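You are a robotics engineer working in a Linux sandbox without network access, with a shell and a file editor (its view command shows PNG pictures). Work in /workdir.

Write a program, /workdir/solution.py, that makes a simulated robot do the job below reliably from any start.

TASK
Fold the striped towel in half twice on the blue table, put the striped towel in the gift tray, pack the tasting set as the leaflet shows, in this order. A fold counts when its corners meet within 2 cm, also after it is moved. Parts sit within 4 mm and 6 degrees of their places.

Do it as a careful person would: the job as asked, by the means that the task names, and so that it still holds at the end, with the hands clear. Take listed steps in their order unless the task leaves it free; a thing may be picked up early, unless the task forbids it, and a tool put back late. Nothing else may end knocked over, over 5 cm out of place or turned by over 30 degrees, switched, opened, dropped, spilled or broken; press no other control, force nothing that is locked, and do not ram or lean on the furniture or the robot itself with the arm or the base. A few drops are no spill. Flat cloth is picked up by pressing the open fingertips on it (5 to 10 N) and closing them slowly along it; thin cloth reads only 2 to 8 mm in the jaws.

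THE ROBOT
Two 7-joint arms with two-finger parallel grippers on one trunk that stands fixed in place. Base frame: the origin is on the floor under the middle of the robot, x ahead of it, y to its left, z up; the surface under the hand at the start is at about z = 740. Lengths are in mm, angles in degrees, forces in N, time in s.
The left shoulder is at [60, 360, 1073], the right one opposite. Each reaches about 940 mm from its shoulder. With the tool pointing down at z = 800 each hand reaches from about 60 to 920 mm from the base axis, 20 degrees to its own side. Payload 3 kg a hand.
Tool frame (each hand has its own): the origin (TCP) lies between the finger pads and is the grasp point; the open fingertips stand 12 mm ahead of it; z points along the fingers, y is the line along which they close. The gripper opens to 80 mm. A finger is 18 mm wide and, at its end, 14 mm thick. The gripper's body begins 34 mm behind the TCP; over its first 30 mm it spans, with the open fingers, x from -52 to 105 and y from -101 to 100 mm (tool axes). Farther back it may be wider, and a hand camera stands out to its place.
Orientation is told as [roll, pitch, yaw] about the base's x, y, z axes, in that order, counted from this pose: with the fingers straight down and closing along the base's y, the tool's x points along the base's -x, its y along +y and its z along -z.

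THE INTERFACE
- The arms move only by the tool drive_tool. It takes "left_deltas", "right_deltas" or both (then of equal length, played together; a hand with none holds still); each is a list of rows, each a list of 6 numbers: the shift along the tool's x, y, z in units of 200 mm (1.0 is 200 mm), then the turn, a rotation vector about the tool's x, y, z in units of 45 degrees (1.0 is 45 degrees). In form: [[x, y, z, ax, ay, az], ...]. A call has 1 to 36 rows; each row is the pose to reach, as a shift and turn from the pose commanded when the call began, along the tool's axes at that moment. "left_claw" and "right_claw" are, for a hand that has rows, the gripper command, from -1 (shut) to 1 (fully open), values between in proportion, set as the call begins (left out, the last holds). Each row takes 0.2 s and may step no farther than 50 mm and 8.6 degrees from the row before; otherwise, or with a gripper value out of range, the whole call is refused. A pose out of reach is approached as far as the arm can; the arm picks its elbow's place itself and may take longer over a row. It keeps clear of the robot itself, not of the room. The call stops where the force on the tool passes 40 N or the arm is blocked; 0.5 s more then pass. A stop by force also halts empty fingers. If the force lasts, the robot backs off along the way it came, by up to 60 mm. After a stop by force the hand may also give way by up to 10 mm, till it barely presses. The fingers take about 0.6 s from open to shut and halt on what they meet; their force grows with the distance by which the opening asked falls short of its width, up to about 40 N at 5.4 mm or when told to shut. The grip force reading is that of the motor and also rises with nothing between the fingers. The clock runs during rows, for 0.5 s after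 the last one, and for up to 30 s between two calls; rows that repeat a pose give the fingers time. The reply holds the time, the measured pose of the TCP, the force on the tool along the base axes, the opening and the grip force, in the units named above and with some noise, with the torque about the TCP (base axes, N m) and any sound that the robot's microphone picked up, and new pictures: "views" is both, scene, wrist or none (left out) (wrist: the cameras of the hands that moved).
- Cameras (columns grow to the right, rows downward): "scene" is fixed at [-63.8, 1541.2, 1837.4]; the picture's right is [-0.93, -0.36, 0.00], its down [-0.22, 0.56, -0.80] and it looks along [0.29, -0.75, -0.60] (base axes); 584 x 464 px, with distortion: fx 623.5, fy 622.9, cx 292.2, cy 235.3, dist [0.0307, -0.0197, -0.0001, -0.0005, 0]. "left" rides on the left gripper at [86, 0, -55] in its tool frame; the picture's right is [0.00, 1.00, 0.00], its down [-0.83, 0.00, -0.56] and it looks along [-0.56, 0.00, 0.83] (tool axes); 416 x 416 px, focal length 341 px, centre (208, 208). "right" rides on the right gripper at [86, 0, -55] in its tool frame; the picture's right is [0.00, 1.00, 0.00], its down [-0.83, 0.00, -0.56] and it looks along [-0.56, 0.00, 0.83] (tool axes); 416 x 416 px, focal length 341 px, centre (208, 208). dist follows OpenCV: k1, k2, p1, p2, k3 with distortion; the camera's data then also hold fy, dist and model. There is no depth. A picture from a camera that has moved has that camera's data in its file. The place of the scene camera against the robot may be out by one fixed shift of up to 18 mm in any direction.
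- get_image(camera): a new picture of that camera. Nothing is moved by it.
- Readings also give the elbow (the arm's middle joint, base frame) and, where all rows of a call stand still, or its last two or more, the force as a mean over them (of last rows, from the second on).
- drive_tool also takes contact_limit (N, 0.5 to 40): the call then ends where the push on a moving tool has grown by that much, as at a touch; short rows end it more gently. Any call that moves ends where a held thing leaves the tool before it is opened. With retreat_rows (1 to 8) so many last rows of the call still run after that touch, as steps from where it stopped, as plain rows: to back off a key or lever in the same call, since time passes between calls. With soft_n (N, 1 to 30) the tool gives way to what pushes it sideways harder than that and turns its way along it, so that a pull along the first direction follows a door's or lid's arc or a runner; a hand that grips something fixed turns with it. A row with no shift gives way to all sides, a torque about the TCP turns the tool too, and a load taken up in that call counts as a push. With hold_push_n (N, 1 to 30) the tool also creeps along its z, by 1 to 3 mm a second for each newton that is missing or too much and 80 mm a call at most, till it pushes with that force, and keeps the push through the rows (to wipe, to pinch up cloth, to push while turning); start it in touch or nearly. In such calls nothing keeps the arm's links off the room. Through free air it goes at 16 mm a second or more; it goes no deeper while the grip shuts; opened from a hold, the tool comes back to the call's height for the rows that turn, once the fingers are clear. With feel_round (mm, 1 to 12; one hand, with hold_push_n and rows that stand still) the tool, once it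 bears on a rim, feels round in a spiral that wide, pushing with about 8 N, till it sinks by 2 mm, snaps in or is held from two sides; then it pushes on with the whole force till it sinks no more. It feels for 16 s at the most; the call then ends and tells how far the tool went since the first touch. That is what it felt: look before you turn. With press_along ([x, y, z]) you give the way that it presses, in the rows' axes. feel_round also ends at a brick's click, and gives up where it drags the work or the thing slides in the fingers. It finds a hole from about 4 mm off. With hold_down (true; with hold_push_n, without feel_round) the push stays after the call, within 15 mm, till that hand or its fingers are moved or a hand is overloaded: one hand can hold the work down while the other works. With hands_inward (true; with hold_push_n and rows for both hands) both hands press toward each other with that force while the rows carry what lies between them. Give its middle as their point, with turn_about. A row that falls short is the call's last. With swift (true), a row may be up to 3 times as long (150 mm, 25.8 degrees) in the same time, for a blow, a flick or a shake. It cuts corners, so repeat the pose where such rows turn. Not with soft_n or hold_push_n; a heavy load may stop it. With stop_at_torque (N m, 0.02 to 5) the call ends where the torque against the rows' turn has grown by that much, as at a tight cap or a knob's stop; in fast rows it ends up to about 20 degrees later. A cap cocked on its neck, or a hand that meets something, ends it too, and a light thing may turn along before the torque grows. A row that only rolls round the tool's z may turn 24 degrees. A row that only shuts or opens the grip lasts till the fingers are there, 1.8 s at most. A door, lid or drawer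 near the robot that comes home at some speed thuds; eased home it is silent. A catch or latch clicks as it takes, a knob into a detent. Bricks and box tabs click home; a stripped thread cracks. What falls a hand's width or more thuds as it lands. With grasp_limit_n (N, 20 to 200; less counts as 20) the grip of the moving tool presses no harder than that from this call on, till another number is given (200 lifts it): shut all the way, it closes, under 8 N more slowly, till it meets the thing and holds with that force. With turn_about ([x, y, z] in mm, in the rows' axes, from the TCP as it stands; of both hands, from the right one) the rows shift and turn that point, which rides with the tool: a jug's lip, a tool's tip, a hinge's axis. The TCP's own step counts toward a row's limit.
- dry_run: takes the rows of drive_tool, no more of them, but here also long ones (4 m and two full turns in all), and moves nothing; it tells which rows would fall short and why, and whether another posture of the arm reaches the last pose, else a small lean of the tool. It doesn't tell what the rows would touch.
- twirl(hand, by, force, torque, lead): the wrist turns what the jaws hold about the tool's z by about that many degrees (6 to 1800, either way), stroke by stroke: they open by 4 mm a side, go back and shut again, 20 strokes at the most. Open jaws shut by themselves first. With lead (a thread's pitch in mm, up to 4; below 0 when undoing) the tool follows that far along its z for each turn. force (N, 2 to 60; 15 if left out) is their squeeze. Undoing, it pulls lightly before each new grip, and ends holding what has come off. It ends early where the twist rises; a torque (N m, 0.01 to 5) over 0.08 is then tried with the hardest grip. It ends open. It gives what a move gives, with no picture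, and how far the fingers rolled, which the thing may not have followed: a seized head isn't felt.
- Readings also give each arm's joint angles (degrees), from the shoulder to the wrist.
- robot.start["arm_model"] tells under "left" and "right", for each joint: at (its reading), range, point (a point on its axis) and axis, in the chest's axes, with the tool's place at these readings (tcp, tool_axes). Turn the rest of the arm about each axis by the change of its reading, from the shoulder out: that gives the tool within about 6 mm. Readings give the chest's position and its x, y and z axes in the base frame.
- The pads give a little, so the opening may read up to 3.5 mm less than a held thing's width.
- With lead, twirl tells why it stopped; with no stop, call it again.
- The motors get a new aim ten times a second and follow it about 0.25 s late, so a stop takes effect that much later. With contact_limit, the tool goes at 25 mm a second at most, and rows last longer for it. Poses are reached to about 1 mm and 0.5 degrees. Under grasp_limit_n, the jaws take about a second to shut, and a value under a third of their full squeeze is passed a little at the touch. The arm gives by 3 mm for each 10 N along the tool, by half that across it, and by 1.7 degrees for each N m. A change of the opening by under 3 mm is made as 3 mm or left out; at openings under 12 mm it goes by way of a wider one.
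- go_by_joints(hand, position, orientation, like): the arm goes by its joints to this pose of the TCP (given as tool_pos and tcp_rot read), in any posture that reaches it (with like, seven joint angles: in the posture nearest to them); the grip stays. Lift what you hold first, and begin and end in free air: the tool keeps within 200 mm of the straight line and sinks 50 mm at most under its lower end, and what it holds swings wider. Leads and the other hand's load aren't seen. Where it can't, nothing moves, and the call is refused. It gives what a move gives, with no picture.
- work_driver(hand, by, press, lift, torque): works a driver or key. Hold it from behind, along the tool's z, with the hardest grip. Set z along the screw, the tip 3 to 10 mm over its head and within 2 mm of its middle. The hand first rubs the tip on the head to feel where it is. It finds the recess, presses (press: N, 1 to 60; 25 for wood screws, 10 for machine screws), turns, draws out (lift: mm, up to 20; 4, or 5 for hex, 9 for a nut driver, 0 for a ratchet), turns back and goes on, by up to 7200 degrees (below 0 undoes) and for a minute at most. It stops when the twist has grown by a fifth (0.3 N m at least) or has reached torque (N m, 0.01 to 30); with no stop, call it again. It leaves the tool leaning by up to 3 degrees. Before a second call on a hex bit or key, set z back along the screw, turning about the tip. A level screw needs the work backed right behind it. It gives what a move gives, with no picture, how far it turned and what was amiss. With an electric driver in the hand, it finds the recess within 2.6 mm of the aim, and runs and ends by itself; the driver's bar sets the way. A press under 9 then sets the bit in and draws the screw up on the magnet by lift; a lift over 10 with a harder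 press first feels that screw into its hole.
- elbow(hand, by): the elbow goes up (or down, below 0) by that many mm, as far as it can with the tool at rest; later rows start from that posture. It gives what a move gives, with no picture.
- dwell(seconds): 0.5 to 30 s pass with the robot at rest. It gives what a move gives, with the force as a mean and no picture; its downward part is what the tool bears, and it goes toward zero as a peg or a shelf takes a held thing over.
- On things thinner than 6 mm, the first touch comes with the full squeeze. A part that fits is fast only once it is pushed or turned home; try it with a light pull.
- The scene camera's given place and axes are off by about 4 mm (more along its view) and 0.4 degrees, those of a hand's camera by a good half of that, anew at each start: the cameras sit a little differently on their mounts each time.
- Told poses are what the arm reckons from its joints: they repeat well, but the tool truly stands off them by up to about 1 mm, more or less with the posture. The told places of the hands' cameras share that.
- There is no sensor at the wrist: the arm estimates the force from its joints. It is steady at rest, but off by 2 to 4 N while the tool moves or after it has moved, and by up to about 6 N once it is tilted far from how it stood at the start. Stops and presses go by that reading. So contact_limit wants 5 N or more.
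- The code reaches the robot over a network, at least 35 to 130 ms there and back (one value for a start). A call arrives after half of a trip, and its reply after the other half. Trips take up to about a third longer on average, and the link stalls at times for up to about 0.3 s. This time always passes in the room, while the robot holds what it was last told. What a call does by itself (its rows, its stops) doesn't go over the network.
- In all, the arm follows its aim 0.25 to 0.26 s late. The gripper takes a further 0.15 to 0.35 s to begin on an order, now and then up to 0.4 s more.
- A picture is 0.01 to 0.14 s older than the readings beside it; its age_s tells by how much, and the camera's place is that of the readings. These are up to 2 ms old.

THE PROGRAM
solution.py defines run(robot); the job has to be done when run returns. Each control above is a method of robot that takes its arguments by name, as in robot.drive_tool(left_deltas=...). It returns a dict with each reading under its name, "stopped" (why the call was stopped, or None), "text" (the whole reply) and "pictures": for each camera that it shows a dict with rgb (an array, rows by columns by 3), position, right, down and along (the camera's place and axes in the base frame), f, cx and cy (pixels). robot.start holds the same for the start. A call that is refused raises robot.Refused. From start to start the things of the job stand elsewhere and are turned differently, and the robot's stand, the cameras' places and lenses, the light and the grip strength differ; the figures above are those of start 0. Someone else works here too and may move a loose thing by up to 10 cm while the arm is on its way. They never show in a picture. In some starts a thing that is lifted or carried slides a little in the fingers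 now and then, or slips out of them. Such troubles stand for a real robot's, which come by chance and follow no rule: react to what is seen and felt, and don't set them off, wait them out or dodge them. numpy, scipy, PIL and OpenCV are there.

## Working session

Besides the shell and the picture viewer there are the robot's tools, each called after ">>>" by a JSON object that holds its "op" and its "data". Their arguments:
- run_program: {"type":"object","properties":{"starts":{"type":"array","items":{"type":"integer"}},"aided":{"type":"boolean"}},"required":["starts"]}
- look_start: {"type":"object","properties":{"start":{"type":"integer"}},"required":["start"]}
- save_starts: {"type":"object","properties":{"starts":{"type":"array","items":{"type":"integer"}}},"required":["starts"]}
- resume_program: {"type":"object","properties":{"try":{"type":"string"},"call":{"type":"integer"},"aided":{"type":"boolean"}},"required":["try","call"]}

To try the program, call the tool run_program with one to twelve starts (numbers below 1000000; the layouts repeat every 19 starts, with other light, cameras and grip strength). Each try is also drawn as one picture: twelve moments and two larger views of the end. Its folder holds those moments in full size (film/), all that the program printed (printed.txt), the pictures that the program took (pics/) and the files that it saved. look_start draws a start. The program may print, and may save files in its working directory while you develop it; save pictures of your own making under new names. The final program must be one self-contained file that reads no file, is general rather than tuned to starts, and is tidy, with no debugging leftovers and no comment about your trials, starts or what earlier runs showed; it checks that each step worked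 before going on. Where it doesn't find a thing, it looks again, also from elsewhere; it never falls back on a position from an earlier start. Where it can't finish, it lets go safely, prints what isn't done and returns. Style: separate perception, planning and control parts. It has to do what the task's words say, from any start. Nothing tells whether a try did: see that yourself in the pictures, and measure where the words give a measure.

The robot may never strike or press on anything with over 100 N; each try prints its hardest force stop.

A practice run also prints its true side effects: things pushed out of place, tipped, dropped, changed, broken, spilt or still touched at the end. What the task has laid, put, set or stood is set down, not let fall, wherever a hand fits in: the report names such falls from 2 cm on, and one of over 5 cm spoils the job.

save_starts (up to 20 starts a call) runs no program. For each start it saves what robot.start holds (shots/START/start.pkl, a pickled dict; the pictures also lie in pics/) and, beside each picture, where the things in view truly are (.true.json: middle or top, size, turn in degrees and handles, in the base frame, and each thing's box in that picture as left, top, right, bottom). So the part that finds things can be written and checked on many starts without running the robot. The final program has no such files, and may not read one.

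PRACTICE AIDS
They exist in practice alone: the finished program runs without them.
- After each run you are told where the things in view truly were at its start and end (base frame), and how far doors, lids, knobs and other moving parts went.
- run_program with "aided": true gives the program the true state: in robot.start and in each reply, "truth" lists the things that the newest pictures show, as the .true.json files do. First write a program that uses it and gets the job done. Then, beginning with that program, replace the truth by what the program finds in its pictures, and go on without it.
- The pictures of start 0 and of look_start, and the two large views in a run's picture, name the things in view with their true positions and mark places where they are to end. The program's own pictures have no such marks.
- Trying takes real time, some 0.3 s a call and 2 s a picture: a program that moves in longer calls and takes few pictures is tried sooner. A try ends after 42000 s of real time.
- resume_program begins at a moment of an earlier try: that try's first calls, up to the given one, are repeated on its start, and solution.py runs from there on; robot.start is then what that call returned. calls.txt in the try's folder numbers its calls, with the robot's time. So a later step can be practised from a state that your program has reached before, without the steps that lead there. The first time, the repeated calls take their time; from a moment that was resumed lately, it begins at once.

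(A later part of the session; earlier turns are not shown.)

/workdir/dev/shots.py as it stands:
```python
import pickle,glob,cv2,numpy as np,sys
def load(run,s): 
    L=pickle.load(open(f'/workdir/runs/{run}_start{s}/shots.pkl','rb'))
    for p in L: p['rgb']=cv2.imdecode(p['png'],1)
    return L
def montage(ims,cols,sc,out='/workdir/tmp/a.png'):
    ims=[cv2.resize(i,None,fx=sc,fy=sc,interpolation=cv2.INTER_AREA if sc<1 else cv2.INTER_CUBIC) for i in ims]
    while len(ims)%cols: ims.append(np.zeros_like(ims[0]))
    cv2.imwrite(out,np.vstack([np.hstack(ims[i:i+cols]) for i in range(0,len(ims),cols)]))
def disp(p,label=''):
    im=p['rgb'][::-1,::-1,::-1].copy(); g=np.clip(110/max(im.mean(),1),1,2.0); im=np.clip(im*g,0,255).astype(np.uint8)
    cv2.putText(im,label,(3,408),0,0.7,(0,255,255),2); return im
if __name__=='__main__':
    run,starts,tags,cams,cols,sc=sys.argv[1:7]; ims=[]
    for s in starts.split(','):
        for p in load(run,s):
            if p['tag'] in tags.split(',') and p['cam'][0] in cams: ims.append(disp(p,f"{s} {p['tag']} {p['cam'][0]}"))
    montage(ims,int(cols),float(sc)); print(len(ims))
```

>>> {"op": "resume_program", "data": {"try": "024_start4", "call": 15, "aided": true}}

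```text
start 4: the program ran to its end; ended at 55 s after 11 calls; force stops 0; side effects: none; picture: runs/027_start4/film.png
truly, at the start (base frame, mm): striped towel middle [505.0, -68.0, 741.0], its own corners [[346.0, 121.0, 741.0], [368.0, -273.0, 742.0], [664.0, -257.0, 741.0], [643.0, 135.0, 744.0]], 100% lying open; blue table top [690.0, -90.0, 740.0], turned -90.0 degrees; gift tray top [621.0, -470.0, 745.0], turned 68.0 degrees; gift tray middle [590.0, -457.0, 752.0], turned 68.0 degrees; tea caddy middle [648.0, 157.0, 772.0], turned -125.0 degrees; tea caddy middle [741.0, 320.0, 772.0], turned 109.0 degrees; tasting cup middle [838.0, 192.0, 765.0], turned 115.0 degrees; cup infuser middle [656.0, 290.0, 760.0], turned -70.0 degrees; cup lid middle [568.0, 437.0, 752.0], turned -112.0 degrees; caddy lid middle [508.0, 283.0, 749.0], turned -110.0 degrees; caddy lid middle [522.0, 174.0, 749.0], turned -105.0 degrees; leaflet middle [905.0, -95.0, 873.0], turned -90.0 degrees
truly, at the end (base frame, mm): striped towel middle [493.0, -94.0, 743.0], its own corners [[358.0, 112.0, 741.0], [366.0, -273.0, 742.0], [660.0, -251.0, 741.0], [645.0, 49.0, 741.0]], 83% lying open; blue table top [690.0, -90.0, 740.0], turned -90.0 degrees; gift tray top [621.0, -470.0, 745.0], turned 68.0 degrees; gift tray middle [590.0, -457.0, 752.0], turned 68.0 degrees; tea caddy middle [718.0, 479.0, 772.0], turned -125.0 degrees; tea caddy middle [741.0, 320.0, 772.0], turned 109.0 degrees; tasting cup middle [838.0, 192.0, 765.0], turned 115.0 degrees; cup infuser middle [656.0, 290.0, 760.0], turned -70.0 degrees; cup lid middle [568.0, 437.0, 752.0], turned -112.0 degrees; caddy lid middle [508.0, 283.0, 749.0], turned -110.0 degrees; caddy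 lid middle [522.0, 174.0, 749.0], turned -105.0 degrees
truly, parts that move: gummed tape dispenser feed button slides from 0 (shut) to 4 (open) mm: -0 at the start, -0 to -0 on the way, -0 at the end
```

```bash
cd /workdir && sed 's/\.0\([],]\)/\1/g; s/, /,/g' runs/027_start4/log.txt | cut -c1-200; python3 - <<'E'
exec(open('/workdir/dev/lib.py').read())
montage([disp(p,str(p['call'])) for p in load('027',4)[-2:]],2,1.3)
E
```

```text
 37.2 #4 held TRUE [[346,121,741],[369,-273,742],[664,-257,741],[643,135,744]] pairs 395 393 all 494 [1.1,0.2,1.7] [-0.5,1.9,7.8] [648.  157.9 789.5]
 40.9 #5 pull TRUE [[358,112,741],[370,-270,742],[658,-252,741],[645,49,741]] pairs 382 301 all 472 [0.5,0.8,1.4] [-0.6,2.5,7.3] [677.9 215.7 791.1]
 51.1 #9 free TRUE [[358,112,741],[366,-273,742],[660,-251,741],[645,49,741]] pairs 385 300 all 472 [0.2,0,0.4] [-0.4,0,-0.2] [718.  479.2 890. ]
 54.8 #11 seen TRUE [[358,112,741],[366,-273,742],[660,-251,741],[645,49,741]] pairs 385 300 all 472 [1.2,1.1,1.1] [-0.4,1.3,-1.8] [ 454.6   81.2 1057.3]
 54.8 #11 END
```

```bash
cd /workdir; wc -l src/*; cat src/a_head.py src/b_view.py src/c_fit.py src/d_table.py
```

```text
   63 src/a_head.py
   64 src/b_view.py
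  117 src/c_fit.py
  104 src/d_table.py
   70 src/e_tray.py
  208 src/f_parts.py
   76 src/g_scene.py
  348 src/h_plan.py
  106 src/i_rig.py
  350 src/j_job.py
 1506 total
"""Fold the striped towel twice, lay it in the gift tray and pack the tasting set.

Lengths are in mm and angles in degrees, in the robot's base frame. A pose is a pair
(position, rotation matrix). The file has four parts: perception, planning, control, the job.
"""
from collections import namedtuple

import cv2
import numpy as np
from scipy.optimize import minimize
from scipy.spatial.transform import Rotation

X, Y, Z = np.eye(3)
HANDS = ("left", "right")
OTHER, SIDE = {"left": "right", "right": "left"}, {"left": 1, "right": -1}
SHOULDER = {"left": np.array([60.0, 360.0]), "right": np.array([60.0, -360.0])}
TABLE = 740.0
CAMERA_AT, CAMERA_ALONG = np.array([86.0, 0.0, -55.0]), np.array([-0.5615, 0.0, 0.8275])


class Trouble(Exception):
    """A step that could not be done."""


def norm(v):
    return np.linalg.norm(v, axis=-1)


def unit(v):
    return v / norm(v)[..., None]


def heading(angle):
    """Level unit vectors at the given angles from the x axis."""
    a = np.radians(angle)
    return np.stack([np.cos(a), np.sin(a), np.zeros_like(a)], -1)


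def bearing(v):
    return float(np.degrees(np.arctan2(v[1], v[0])))


def wrap(angle, middle=0.0, period=360.0):
    return (angle - middle + period / 2) % period - period / 2 + middle


def above(point, height):
    """The point at a height over the table."""
    return np.array([point[0], point[1], TABLE + height])


def apart(a, b):
    """Level distance."""
    return norm(np.asarray(a)[..., :2] - np.asarray(b)[..., :2])


def turn(axis, angle):
    return Rotation.from_rotvec(np.radians(angle) * np.asarray(axis)).as_matrix()


def attitude(yaw, pitch=0.0, roll=0.0):
    return Rotation.from_euler("xyz", [roll, pitch, yaw], degrees=True).as_matrix() @ np.diag([-1.0, 1.0, -1.0])


# ======================================================================================
# Perception
# ======================================================================================

TABLE_COLOUR = np.array([0.20, 0.28, 0.39], np.float32)


class View:
    """A hand camera's picture, colour-balanced, with the camera's corrected place."""

    def __init__(self, picture, tool, gap, mount=np.zeros(3), balance=1.0):
        self.tool, self.gap, self.skips_fingers = tool, gap, True
        self.origin = picture["position"] + tool[1] @ mount
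        self.axes = np.column_stack([picture["right"], picture["down"], picture["along"]])
        self.focal, self.centre = picture["f"], np.array([picture["cx"], picture["cy"]]) - 0.5
        self.image = cv2.GaussianBlur(np.float32(picture["rgb"]), (0, 0), 0.8) * np.float32(balance)

    def project(self, points):
        local = (points - self.origin) @ self.axes
        return local[..., :2] / np.maximum(local[..., 2:], 1e-3) * self.focal + self.centre

    def shows(self, pixels):
        """Whether pixels lie in the picture and off the fingers."""
        u, v = pixels[..., 0], pixels[..., 1]
        rows, columns = self.image.shape[:2]
        fingers = (v > 0.715 * rows) & (np.abs(u - self.centre[0]) > 1.55 * self.gap - 10)
        return (u > 1) & (v > 1) & (u < columns - 2) & (v < rows - 2) & ~(fingers & self.skips_fingers)

    def colour(self, pixels):
        """The colours at pixels; NaN where they are not seen."""
        flat = np.float32(np.clip(pixels, -9, 9999)).reshape(-1, 2)
        grid = np.resize(flat, (len(flat) // 1024 + 1, 1024, 2))
        colours = cv2.remap(self.image, grid, None, cv2.INTER_LINEAR).reshape(-1, 3)[:len(flat)]
        return np.where(self.shows(pixels)[..., None], colours.reshape(*pixels.shape[:-1], 3), np.nan)

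    def sample(self, points):
        return self.colour(self.project(points))


def tone(colours):
    """Colours as log brightness, redness and blueness."""
    total = colours.sum(-1) + 0.06
    red, green, blue = np.moveaxis(colours, -1, 0)
    return np.stack([np.log(total / 3), (red - green) / total, (blue - green) / total], -1)


def table_balance(view):
    """The gains that give the table, the commonest bluish colour in the view, its usual colour."""
    colours = view.sample(plane_grid((350, 900), (-650, 650), 6, 0)).reshape(-1, 3)
    colours = colours[colours.min(-1) > 12]
    logs = np.log(colours)
    tints = logs[:, ::2] - logs[:, 1:2]
    blueness = tints[:, 1] - tints[:, 0]
    chosen = blueness > np.percentile(blueness, 70)
    for _ in range(10):
        chosen = norm(tints - np.median(tints[chosen], 0)) < 0.12
    return TABLE_COLOUR / np.median(colours[chosen], 0)


def plane_grid(xs, ys, step, height):
    x, y = np.meshgrid(np.arange(*xs, step), np.arange(*ys, step), indexing="ij")
    return np.stack([x, y, np.full(x.shape, TABLE + height)], -1)



# ---------------------------------------------------------------- fitting outlines to edges

Fit = namedtuple("Fit", "values support")


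def contrast(profiles):
    """Strength of any change of colour along profiles."""
    return norm(np.diff(np.sqrt(profiles), axis=1))


def brightening(profiles):
    return np.diff(np.sqrt(profiles.sum(-1)), axis=1)


def find_edges(view, points, tangents, reach, strength):
    """The strongest edge across an outline near each of its points: pixels, normals, which were found and seen.

    An outline runs anticlockwise as the camera sees it; profiles run from its inside outward.
    """
    pixels = view.project(points)
    normals = unit(view.project(points + tangents) - pixels)[:, ::-1] * [-1, 1]
    steps = np.arange(-reach - 1, reach + 1.1, 0.5)
    profiles = view.colour(pixels[:, None] + steps[:, None] * normals[:, None])
    seen = ~np.isnan(profiles).any((1, 2))
    middles = steps[:-1] + 0.25
    slopes = cv2.GaussianBlur(np.nan_to_num(strength(profiles)), (5, 1), 1.0)
    peak = np.argmax(slopes * np.exp(-0.5 * (middles / reach) ** 2), 1).clip(1, len(middles) - 2)
    before, at, after = (slopes[np.arange(len(peak)), peak + k] for k in (-1, 0, 1))
    offsets = middles[peak] + (0.25 * (after - before) / np.maximum(2 * at - before - after, 1e-9)).clip(-0.5, 0.5)
    return pixels + offsets[:, None] * normals, normals, seen & (at > 0.007) & (np.abs(offsets) < reach), seen


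def fit_outline(views, outline, guess, spread, reaches, strength=contrast):
    """Fits the values that place a thing to the edges in the views, searching ever nearer to its outline.

    outline(values, view) gives its points, their tangents and which of them that view should show.
    """
    values = np.array(guess, float)

    def misses(trial):
        return np.concatenate([((view.project(outline(trial, view)[0][used]) - pixels) * normals).sum(1)
                               for view, used, pixels, normals in matches])

    for reach in reaches:
        matches, sought = [], 0
        for view in views:
            points, tangents, shown = outline(values, view)
            pixels, normals, found, seen = find_edges(view, points, tangents, reach, strength)
            used = found & shown
            matches.append((view, used, pixels[used], normals[used]))
            sought += (seen & shown).sum()
        errors = misses(values)
        slopes = np.column_stack([misses(values + 0.01 * step) - errors for step in np.diag(spread)]) / 0.01
        change = np.zeros(len(values))
        for soft in np.geomspace(reach, max(reach / 5, 0.7), 6):
            weighted = slopes.T / (1 + ((errors + slopes @ change) / soft) ** 2) ** 2 / 4
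            change = -np.linalg.solve(weighted @ slopes + np.eye(len(values)), weighted @ errors + (values - guess) / spread)
        values = values + change * spread
    return Fit(values, (np.abs(misses(values)) < 1.3).sum() / max(sought, 0.3 * shown.sum(), 1))


def ring(radius, height, step=5.0):
    angles = np.arange(0, 360, step)
    return heading(angles) * radius + Z * height, heading(angles + 90)


def line(start, end, count):
    return np.linspace(start, end, count), np.tile(unit(np.subtract(end, start)), (count, 1))


def joined(curves):
    return tuple(np.concatenate(column) for column in zip(*curves))


# ---------------------------------------------------------------- the camera's place on the hand

PAD_EDGES = np.array([[(8.8, 8.0, 9.7), (8.8, 2.0, 9.7)],
                      [(8.8, 9.3, -5.0), (8.8, 9.3, 8.0)],
                      [(-5.0, 7.9, -5.7), (7.0, 7.9, -5.7)]])


def pad_outline(mount, view):
    """The edges of the two dark finger pads as a camera that is off by the mount would see them."""
    edges = PAD_EDGES + Y * view.gap / 2
    points, tangents = joined(line(*ends, 12) for ends in np.concatenate([edges, edges[:, ::-1] * [1, -1, 1]]))
    position, rotation = view.tool
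    return position + (points - mount[..., None, :]) @ rotation.T, tangents @ rotation.T, np.full(len(points), True)


def find_mount(view):
    """How far the camera sits from its told place, along the tool's axes, from where it sees the pads."""
    view.skips_fingers = False
    points, tangents, _ = pad_outline(np.zeros(3), view)
    normals = unit(view.project(points + tangents) - view.project(points))[:, ::-1] * [-1, 1]
    across, along = np.arange(-7, 7.1, 0.5), np.arange(-11, 11.1, 1.0)
    shifts = np.stack(np.meshgrid(across, across, along), -1).reshape(-1, 3) @ view.axes.T @ view.tool[1]
    pixels = view.project(pad_outline(shifts, view)[0])
    outside, inside = (np.log(view.colour(pixels + side * normals).sum(-1) + 0.05) for side in (2, -2))
    best = shifts[np.argmax(np.nan_to_num(outside - inside).clip(-0.2, 0.5).mean(1))]
    return fit_outline([view], pad_outline, best, [3.0] * 3, (4, 2), brightening)


class Camera:
    """A hand's camera, which learns its colour cast and its place on the mount from its own pictures."""

    def __init__(self):
        self.balance, self.mounts = None, []

    def view(self, picture, tool, gap):
        if self.balance is None:
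            self.balance = table_balance(View(picture, tool, gap))
        if 58 < gap < 72 and len(self.mounts) < 9:
            fit = find_mount(View(picture, tool, gap, balance=self.balance))
            self.mounts += [fit.values] * int(fit.support > 0.7)
        return View(picture, tool, gap, np.median(self.mounts or [np.zeros(3)], 0), self.balance)


# ---------------------------------------------------------------- the table and the towel

Table = namedtuple("Table", "edge right left")
CELL, MAP_CORNER = 3.0, np.array([150.0, -840.0])
MAP = plane_grid((MAP_CORNER[0], 1150), (MAP_CORNER[1], 840), CELL, 0)
TOWEL_DEPTH, TOWEL_WIDTH = 297.0, 395.0


def overhead(views, height=0.0):
    """The tones of a level plane, seen from above, in each view."""
    return np.stack([tone(view.sample(MAP + Z * height)) for view in views])


def blueness(tones):
    return tones[..., 2] - tones[..., 1]


def usually(test, tones):
    """Where a test holds in at least half of the views that see the place."""
    return 2 * test.sum(0) >= np.maximum(np.isfinite(tones[..., 0]).sum(0), 1)


def morph(mask, operation, size):
    width = 2 * int(size / CELL / 2) + 1
    kernel = cv2.getStructuringElement(cv2.MORPH_ELLIPSE, (width, width))
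    return cv2.morphologyEx(np.uint8(mask), operation, kernel) > 0


def patches(mask):
    count, labels = cv2.connectedComponents(np.uint8(mask))
    return [labels == label for label in range(1, count)]


def rectangle(mask):
    """The corners of the smallest rectangle round a patch: near left, near right, far right, far left."""
    corners = cv2.boxPoints(cv2.minAreaRect(np.float32(MAP[mask][:, :2]))).astype(float)
    return np.array(sorted(corners, key=lambda corner: wrap(bearing(corner - corners.mean(0)), 270)))


def sides(corners):
    """Mean depth and width of a quadrangle."""
    lengths = norm(corners - np.roll(corners, -1, 0))
    return lengths[1::2].mean(), lengths[::2].mean()


def onto_table(profiles):
    """Strength of the change to the table's blue along profiles."""
    return np.diff((profiles[..., 2] - profiles[..., 0]).clip(-0.03, 0.25), axis=1)


def bare_table(views):
    """Where some view sees the table's own top."""
    return morph((blueness(overhead(views)) > 0.135).any(0), cv2.MORPH_CLOSE, 15)


def find_table(views):
    top = max(patches(morph(bare_table(views), cv2.MORPH_OPEN, 15)), key=np.sum, default=None)
    if top is None or top.sum() * CELL ** 2 < 1e5:
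        return None
    first = np.argmax(top.sum(1) * CELL > 300)
    ys = MAP[0, top[first + 4:first + 100].sum(0) * CELL > 45, 1]
    return measure_edge(views, Table(MAP[first, 0, 0], ys.min(), ys.max()))


def measure_edge(views, table):
    """The table with its near edge measured anew."""
    def outline(values, _):
        return *line(above((values[0], table.right), 0), above((values[0], table.left), 0), 120), np.full(120, True)

    return table._replace(edge=fit_outline(views, outline, [table.edge], [5.0], (6, 3), onto_table).values[0])


def on_table(table, points, margin=0.0):
    x, y = points[..., 0], points[..., 1]
    return (x > table.edge + margin) & (y > table.right + margin) & (y < table.left - margin)


def cloth_patch(views, table, height):
    """The striped white patch on the table."""
    tones = overhead(views, height)
    white = usually((tones[..., 0] > -1.15) & (np.abs(blueness(tones) + 0.02) < 0.085), tones) & on_table(table, MAP)
    red = usually((tones[..., 1] > 0.09) & (tones[..., 2] > -0.07), tones) & on_table(table, MAP)
    stripes = red & morph(white, cv2.MORPH_CLOSE, 20)
    sheets = patches(morph(morph(white | stripes, cv2.MORPH_CLOSE, 9), cv2.MORPH_OPEN, 66))
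    sheet = max(sheets, key=lambda patch: (patch & stripes).sum(), default=None)
    if sheet is None or (sheet & stripes).sum() * CELL ** 2 < 400:
        return None
    return morph(sheet, cv2.MORPH_DILATE, 15) & (white | red)


def find_cloth(views, table, height):
    """The corners of the towel, open or folded, as far as it lies on the table."""
    def outline(values, _):
        corners = [above(corner, height) for corner in values.reshape(4, 2)]
        points, tangents = joined(line(0.95 * a + 0.05 * b, 0.05 * a + 0.95 * b, 30)
                                  for a, b in zip(corners, corners[1:] + corners[:1]))
        return points, tangents, np.full(len(points), True)

    patch = cloth_patch(views, table, height)
    if patch is None:
        return None
    return fit_outline(views, outline, rectangle(patch).ravel(), [10.0] * 8, (12, 6, 3), onto_table).values.reshape(4, 2)
```

View /workdir/tmp/a.png

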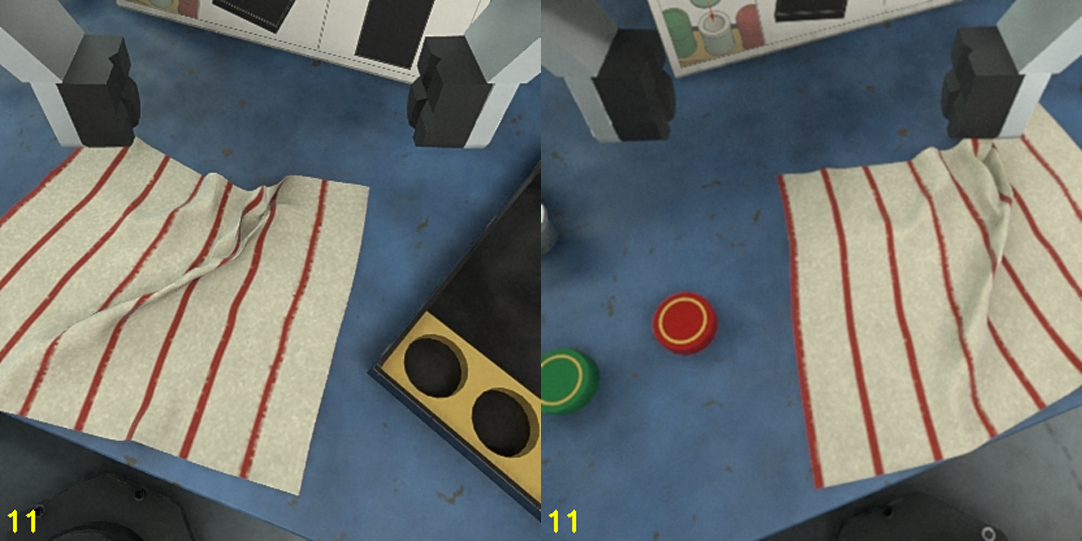

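```bash
cd /workdir; cat src/e_tray.py src/f_parts.py src/g_scene.py
```

```text
# ---------------------------------------------------------------- the tray

HOLE_RADIUS, HOLE_PITCH, INSERT_TOP, TRAY_FLOOR = 26.1, 65.6, 20.2, 5.0


class Tray(namedtuple("Tray", "middle row")):
    """The gift tray, by its middle hole and the direction of the row of holes.

    Seen from above with the holes at the top, the row runs from left to right.
    """

    def hole(self, index):
        return self.middle + heading(self.row)[:2] * index * HOLE_PITCH

    def compartment(self):
        """The middle of the part that takes the towel."""
        return self.middle + heading(self.row - 90)[:2] * 160

    def beyond(self, points, middle, halves):
        local = (points[..., :2] - middle) @ turn(Z, self.row)[:2, :2]
        return (np.abs(local) - halves).max(-1)

    def outside(self, points):
        """How far points lie outside the tray."""
        return self.beyond(points, self.middle + heading(self.row - 90)[:2] * 126, (104, 165))

    def covers(self, points, margin):
        return self.outside(points) < margin

    def contains(self, points, margin):
        """Whether points lie in the compartment."""
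        return self.beyond(points, self.compartment(), (99, 126)) < margin


def gilding(profiles):
    """Strength of the rise of the insert's gold along profiles."""
    return np.diff(profiles @ np.array([0.6, 0.4, -0.7]), axis=1)


def hole_outline(values, view):
    """The rim of a hole at x and y, but for where a thin strip of its wall blurs it."""
    points, tangents = ring(HOLE_RADIUS, INSERT_TOP)
    points = points + above(values, 0)
    rays = points - view.origin
    wall = (unit(rays) * np.cross(tangents, Z)).sum(1) * (INSERT_TOP - TRAY_FLOOR)
    return points, tangents, (wall < 0.3) | (wall > 0.011 * norm(rays))


def insert_outline(values, view):
    """The three holes, from the middle one's x and y and the direction of their row."""
    return joined(hole_outline(Tray(values[:2], values[2]).hole(index), view) for index in (-1, 0, 1))


def find_tray(views):
    tones = overhead(views, INSERT_TOP)
    gold = usually((tones[..., 2] < -0.09) & (tones[..., 1] < -0.62 * tones[..., 2]), tones)
    found = []
    for patch in patches(morph(gold, cv2.MORPH_CLOSE, 60)):
        corners = rectangle(patch)
        depth, width = sides(corners)
        if 170 < max(depth, width) < 230 and 50 < min(depth, width) < 100:
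            row = bearing(corners[0] - corners[1 if width > depth else 3])
            found.append(fit_outline(views, insert_outline, [*corners.mean(0), row], [10, 10, 5], (8, 4, 2), gilding))
    best = max(found, key=lambda fit: fit.support, default=None)
    if best is None or best.support < 0.5:
        return None
    trays = [Tray(best.values[:2], best.values[2] + about) for about in (0, 180)]
    return min(trays, key=lambda tray: np.nanmean(blueness(tones)[:, tray.covers(MAP, -20)] > 0.135))


# ---------------------------------------------------------------- the parts of the tasting set

# A part is a stack of round sections. Each end of one shows discs, as (radius, paint), one over the other.
# Rims are its sharp circles seen from above: (radius, height, 1 or -1 if it gets brighter or darker outward, else 0).
# Skirts are the lower edges seen from the side: (radius, height). The jaws take it at grip, where it is width wide.
Section = namedtuple("Section", "radius low high wall top bottom")
Kind = namedtuple("Kind", "sections rims skirts grip width")
Part = namedtuple("Part", "name foot axes score")
PART_RADIUS = 27.0


def caddy(paint):
    body = Section(25.0, 0, 64, paint + " wall", [(24.4, "tin")], [(25.0, paint)])
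    return Kind([body], [(24.4, 64.3, 0)], [(25.0, 2.2)], 50, 50.0)


def caddy_lid(paint):
    body = Section(27.0, 0, 18, paint + " wall", [(26.0, paint), (20.1, "gold"), (18.2, paint)], [(27.0, paint)])
    return Kind([body], [(18.25, 18.3, 1), (20.1, 18.3, -1), (25.4, 18.0, 0)], [(27.1, 1.1)], 15, 54.0)


KINDS = {
    "green caddy": caddy("green"),
    "red caddy": caddy("red"),
    "cup": Kind([Section(25.5, 0, 50, "china wall", [(25.5, "china"), (22.3, "grey")], [(25.5, "china")])],
                [(22.25, 49.8, 1), (25.5, 49.9, 0)], [(24.9, 3.7)], 41, 51.0),
    "green lid": caddy_lid("green"),
    "red lid": caddy_lid("red"),
    "infuser": Kind([Section(20.5, 0, 34, "steel wall", [], [(20.5, "steel")]),
                     Section(27.0, 34, 40, "steel wall", [(27.0, "steel"), (17.5, "grey")], [(27.0, "steel")])],
                    [(17.3, 38.9, 1), (27.05, 39.9, 0)], [(27.05, 33.9), (20.5, 2.7)], 43, 54.0),
    "cup lid": Kind([Section(16.0, 0, 7, "china wall", [], [(16.0, "china")]),
                     Section(27.0, 7, 11, "china", [(27.0, "china")], [(27.0, "china")]),
                     Section(8.2, 11, 25, "china", [(8.2, "china")], [])],
                    [(26.6, 10.6, 0), (8.1, 24.3, 0)], [(26.4, 7.6)], 24, 16.5),
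}

# A paint's tint lies near a stretch of (redness, blueness), since walls mirror the table; then its brightness.
PAINTS = {
    "table": ((-0.070, 0.100), (-0.095, 0.135), 0.020, (-2.1, -0.8)),
    "green": ((-0.330, -0.190), (-0.130, -0.070), 0.040, (-2.2, -0.7)),
    "green wall": ((-0.330, -0.170), (-0.150, 0.060), 0.035, (-2.4, -1.1)),
    "red": ((0.560, 0.000), (0.120, 0.000), 0.050, (-2.2, -0.5)),
    "red wall": ((0.560, 0.000), (0.020, 0.110), 0.040, (-2.4, -1.1)),
    "gold": ((-0.150, -0.150), (0.250, -0.110), 0.045, (-1.25, -0.4)),
    "tin": ((-0.040, 0.020), (-0.015, 0.020), 0.020, (-2.7, -1.4)),
    "grey": ((-0.025, 0.005), (-0.020, -0.005), 0.016, (-1.9, -0.9)),
    "china": ((-0.085, -0.005), (-0.070, 0.025), 0.016, (-1.15, -0.4)),
    "china wall": ((-0.085, 0.000), (-0.105, 0.100), 0.016, (-1.7, -0.6)),
    "steel": ((-0.030, 0.020), (-0.020, 0.005), 0.015, (-0.7, 0.0)),
    "steel wall": ((-0.025, 0.010), (-0.070, 0.090), 0.015, (-1.7, 0.0)),
    "towel": ((-0.013, -0.011), (-0.003, -0.020), 0.011, (-1.3, -0.3)),
}


def tallness(name):
    return KINDS[name].sections[-1].high


def centre(part):
    return part.foot + part.axes[:, 2] * tallness(part.name) / 2


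def top(part):
    """The z of a part's highest point."""
    upward = abs(part.axes[2, 2])
    return centre(part)[2] + upward * tallness(part.name) / 2 + np.sqrt(max(1 - upward ** 2, 0)) * PART_RADIUS


def paint_likeness(view):
    """How much each pixel looks like table or towel, then how much more like each other paint than like table."""
    rows, columns = np.indices(view.image.shape[:2])
    tones = tone(view.colour(np.stack([columns, rows], -1)))
    maps = []
    for start, end, width, (dark, bright) in PAINTS.values():
        stretch, tint = np.float32(np.subtract(end, start)), tones[..., 1:] - np.float32(start)
        off = norm(tint - (tint @ stretch / (stretch @ stretch)).clip(0, 1)[..., None] * stretch) / width
        maps.append(np.exp(-0.5 * (off ** 2 + ((tones[..., 0] - tones[..., 0].clip(dark, bright)) / 0.2) ** 2)))
    return np.stack([np.maximum(maps[0], 0.8 * maps[-1])] + [likeness - 0.5 * maps[0] for likeness in maps[1:-1]])


def drawing(view, part, step):
    """Pixels, some mm apart, that a part and a band of table round it would cover, and their paints."""
    zoom = (centre(part) - view.origin) @ view.axes[:, 2] / view.focal / step
    size = int(130 / step)
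    corner = view.project(centre(part)) - size / 2 / zoom

    def circle(radius, height):
        pixels = view.project(part.foot + ring(radius, height, 20)[0] @ part.axes.T)
        return np.int32((pixels - corner) * zoom * 16)

    canvas = np.zeros((size, size), np.uint8)
    number = list(PAINTS).index
    eye = (view.origin - part.foot) @ part.axes[:, 2]
    for section in sorted(KINDS[part.name].sections, key=lambda each: -abs((each.low + each.high) / 2 - eye)):
        hull = cv2.convexHull(np.vstack([circle(section.radius, section.low), circle(section.radius, section.high)]))
        cv2.fillConvexPoly(canvas, hull, number(section.wall), shift=4)
        if not section.low < eye < section.high:
            height, discs = (section.high, section.top) if eye > section.low else (section.low, section.bottom)
            for radius, paint in discs:
                cv2.fillConvexPoly(canvas, circle(radius, height), number(paint), shift=4)
    rows, columns = np.nonzero(cv2.distanceTransform(np.uint8(canvas == 0), cv2.DIST_L2, 3) * step < 7.5)
    return corner + np.column_stack([columns, rows]) / zoom, canvas[rows, columns]


def best_match(views, likenesses, part, reach, step):
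    """The part moved to where, within reach, the views look most like it."""
    steps = np.arange(-reach, reach + 0.1, step)
    shifts = np.stack(np.meshgrid(steps, steps, [0.0]), -1).reshape(-1, 3)
    total, seen = np.zeros(len(shifts)), np.zeros(len(shifts))
    for view, likeness in zip(views, likenesses):
        moved = view.project(centre(part) + shifts)
        if (centre(part) - view.origin) @ view.axes[:, 2] < 90 or not view.shows(moved).any():
            continue
        pixels, paints = drawing(view, part, min(step, 3.5))
        u, v = np.int32(pixels + (moved - view.project(centre(part)))[:, None] + 0.5).clip(0, likeness.shape[1] - 1).T
        values, used = likeness[paints[:, None], v, u], np.unique(paints)
        band = paints == 0
        values[band] -= 0.5 * likeness[used[1:, None, None], v[band], u[band]].max(0, initial=0)
        members = np.float32(paints == used[:, None])
        areas, shown = members.sum(1, keepdims=True), members @ np.isfinite(values)
        weights = shown / np.sqrt(areas) / np.sqrt(areas).sum()
        total += (weights * np.sqrt((members @ np.nan_to_num(values) / np.maximum(shown, 1)).clip(0))).sum(0)
        seen += weights.sum(0)
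    scores = (total / np.maximum(seen, 0.85)) ** 2
    return part._replace(foot=part.foot + shifts[np.argmax(scores)], score=scores.max())


def upright(name, place, height=0.0):
    return Part(name, above(place, height), np.eye(3), 0.0)


def recognise(views, guesses, reach):
    """The guesses that the views bear out, best first: each part once, and no two in one place."""
    likenesses = [paint_likeness(view) for view in views]
    rough = sorted((best_match(views, likenesses, guess, reach, 5.0) for guess in guesses), key=lambda part: -part.score)
    fine = [best_match(views, likenesses, part, 4.5, 1.5) for part in rough[:60] if part.score > 0.3]
    parts = {}
    for part in sorted(fine, key=lambda part: -part.score):
        taken = any(apart(centre(part), centre(other)) < 38 for other in parts.values())
        if part.score > 0.45 and part.name not in parts and not taken:
            parts[part.name] = part
    return parts


def likely_places(views, table):
    """Places, 50 mm apart, near which something small stands out from the table."""
    standing_out = (usually(blueness(tones) < 0.15, tones) for tones in (overhead(views, h) for h in (15, 50)))
    things = np.any([morph(mask, cv2.MORPH_OPEN, 15) & ~morph(mask, cv2.MORPH_OPEN, 110) for mask in standing_out], 0)
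    return np.unique(np.round(MAP[things & on_table(table, MAP)][:, :2] / 50), axis=0) * 50


def part_outline(name, foot, axes, view, whole):
    """A part's rims, and with whole also its skirts and flanks: points, tangents, which show, which get brighter."""
    def curve(points, tangents, shown=True, change=0):
        return points, tangents * (change or 1), np.full(len(points), shown), np.full(len(points), change != 0)

    kind, eye = KINDS[name], (view.origin - foot) @ axes
    curves = [curve(*ring(radius, height), change=change) for radius, height, change in kind.rims]
    for radius, height in kind.skirts if whole else ():
        points, tangents = ring(radius, height)
        curves.append(curve(points, tangents, points[:, :2] @ eye[:2] > 1.5 * radius ** 2))
    body = kind.sections[0]
    for side in (1, -1) if whole and body.high > 30 else ():
        flank = body.radius * heading(bearing(eye) + side * np.degrees(np.arccos(min(body.radius / norm(eye[:2]), 1))))
        curves.append(curve(*line(flank + Z * 6, flank + Z * (body.high - 12), 16)))
    points, tangents, shown, brighter = joined(curves)
    rays = eye - points
    for section in kind.sections:
        for height in (section.low, section.high):
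            crossing = points + rays * (height - points[:, 2:]) / rays[:, 2:]
            shown &= (points[:, 2] > section.low - 1) | (norm(crossing[:, :2]) > section.radius + 0.5)
    return foot + points @ axes.T, tangents @ axes.T, shown, brighter


def fit_part(views, name, place, guess, spread, reaches, whole=False):
    """Fits the values from which place gives a part's foot and axes."""
    brighter = part_outline(name, *place(guess), views[0], whole)[3]
    fit = fit_outline(views, lambda values, view: part_outline(name, *place(values), view, whole)[:3], guess, spread,
                      reaches, lambda profiles: np.where(brighter[:, None], brightening(profiles), contrast(profiles)))
    return Part(name, *place(fit.values), fit.support)


def measure_standing(view, part):
    """The exact place of an upright part; its score is the share of its rims that were found."""
    def place(values):
        return np.r_[values, part.foot[2]], np.eye(3)

    return fit_part([view], part.name, place, part.foot[:2], [5.0, 5.0], (8, 4, 3))


def measure_held(view, part):
    """The exact place of a part in the jaws, which may have slid and turned between the pads."""
    position, rotation = view.tool

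    def place(values):
        swing = turn(rotation[:, 1], values[3])
        return position + rotation @ values[:3] + swing @ (part.foot - position), swing @ part.axes

    def fit(guess, spread):
        return fit_part([view], part.name, place, np.array(guess, float), spread, (14, 8, 4, 3), True)

    firm = fit((0, 0, 0, 0), [1.0, 1.0, 0.7, 1.5])
    slid = max((fit((x, 0, z, swing), [3, 1, 3, 5]) for x in (0, -6, 6, -12, 12) for z in (0, 6, 12, -5) for swing in (0, -12, 12)),
               key=lambda each: each.score)
    return slid if slid.score > firm.score + 0.22 else firm


# ---------------------------------------------------------------- the scene as a whole

# In packing order, as the leaflet shows: the hole, the part it sits on, its foot's height as it enters and when home.
Seat = namedtuple("Seat", "hole base entry home")
SEATS = {
    "green caddy": Seat(-1, None, INSERT_TOP, TRAY_FLOOR),
    "red caddy": Seat(1, None, INSERT_TOP, TRAY_FLOOR),
    "cup": Seat(0, None, INSERT_TOP, TRAY_FLOOR),
    "green lid": Seat(-1, "green caddy", 69.0, 54.0),
    "red lid": Seat(1, "red caddy", 69.0, 54.0),
    "infuser": Seat(0, "cup", 55.0, 21.0),
    "cup lid": Seat(0, "infuser", 61.0, 54.0),
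}


class Scene:
    """What is known of the table and of the things on it."""

    def __init__(self, views, table, tray, towel):
        self.table, self.tray, self.towel = table, tray, towel
        self.loose, self.packed = {}, {}
        known = bare_table(views) | tray.covers(MAP, 15) | self.on_towel(MAP, 15) | ~on_table(table, MAP)
        clutter = morph(morph(~known, cv2.MORPH_OPEN, 80), cv2.MORPH_DILATE, 36) & ~known
        outside, inside = (cv2.distanceTransform(np.uint8(mask), cv2.DIST_L2, 5) for mask in (~clutter, clutter))
        self.clutter = CELL * (outside - inside)

    def from_clutter(self, points):
        """The distance from the big things that are no part of the job."""
        cells = np.int32((points[..., :2] - MAP_CORNER) / CELL).clip(0, np.subtract(MAP.shape[:2], 1))
        return self.clutter[cells[..., 0], cells[..., 1]]

    def on_towel(self, points, margin):
        low, high = self.towel.min(0) - margin, self.towel.max(0) + margin
        return ((points[..., :2] > low) & (points[..., :2] < high)).all(-1)

    def touches_towel(self, part):
        return cv2.pointPolygonTest(np.float32(self.towel), centre(part)[:2].tolist(), True) > -PART_RADIUS - 8

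    def parts(self, but_at=None):
        """All parts, or all but those at a place."""
        parts = [*self.loose.values(), *self.packed.values()]
        return [part for part in parts if but_at is None or apart(centre(part), but_at) > 20]

    def update(self, found):
        """Takes in newly found loose parts and forgets any that were thought to stand in their places."""
        kept = {name: part for name, part in self.loose.items()
                if all(apart(centre(part), centre(new)) > 38 for new in found.values())}
        self.loose = {**kept, **found}

    def move_tray(self, shift):
        self.tray = self.tray._replace(middle=self.tray.middle + shift)
        self.packed = {name: part._replace(foot=part.foot + (*shift, 0)) for name, part in self.packed.items()}

    def find_parts(self, views):
        """The loose parts that the views show."""
        places = [place for place in likely_places(views, self.table)
                  if self.from_clutter(place) > 0 and not self.tray.covers(place, 10)]
        guesses = [upright(name, place) for name in KINDS if name not in self.packed for place in places]
        return {name: part for name, part in recognise(views, guesses, 25).items() if self.from_clutter(part.foot) > 15}


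def measure_seat(view, scene, name):
    """The exact place of the hole or of the part that a part goes into, and the share of its rims found."""
    seat = SEATS[name]
    if seat.base:
        base = measure_standing(view, scene.packed[seat.base])
        return Fit(base.foot[:2], base.score)
    return fit_outline([view], hole_outline, scene.tray.hole(seat.hole), [5.0, 5.0], (12, 6, 3), gilding)


def share_in_tray(views, table, tray):
    """How much of the towel's top lies within the tray's compartment."""
    patch = cloth_patch(views, table, 15)
    return 0.0 if patch is None else tray.contains(MAP[patch], 8).mean()
```

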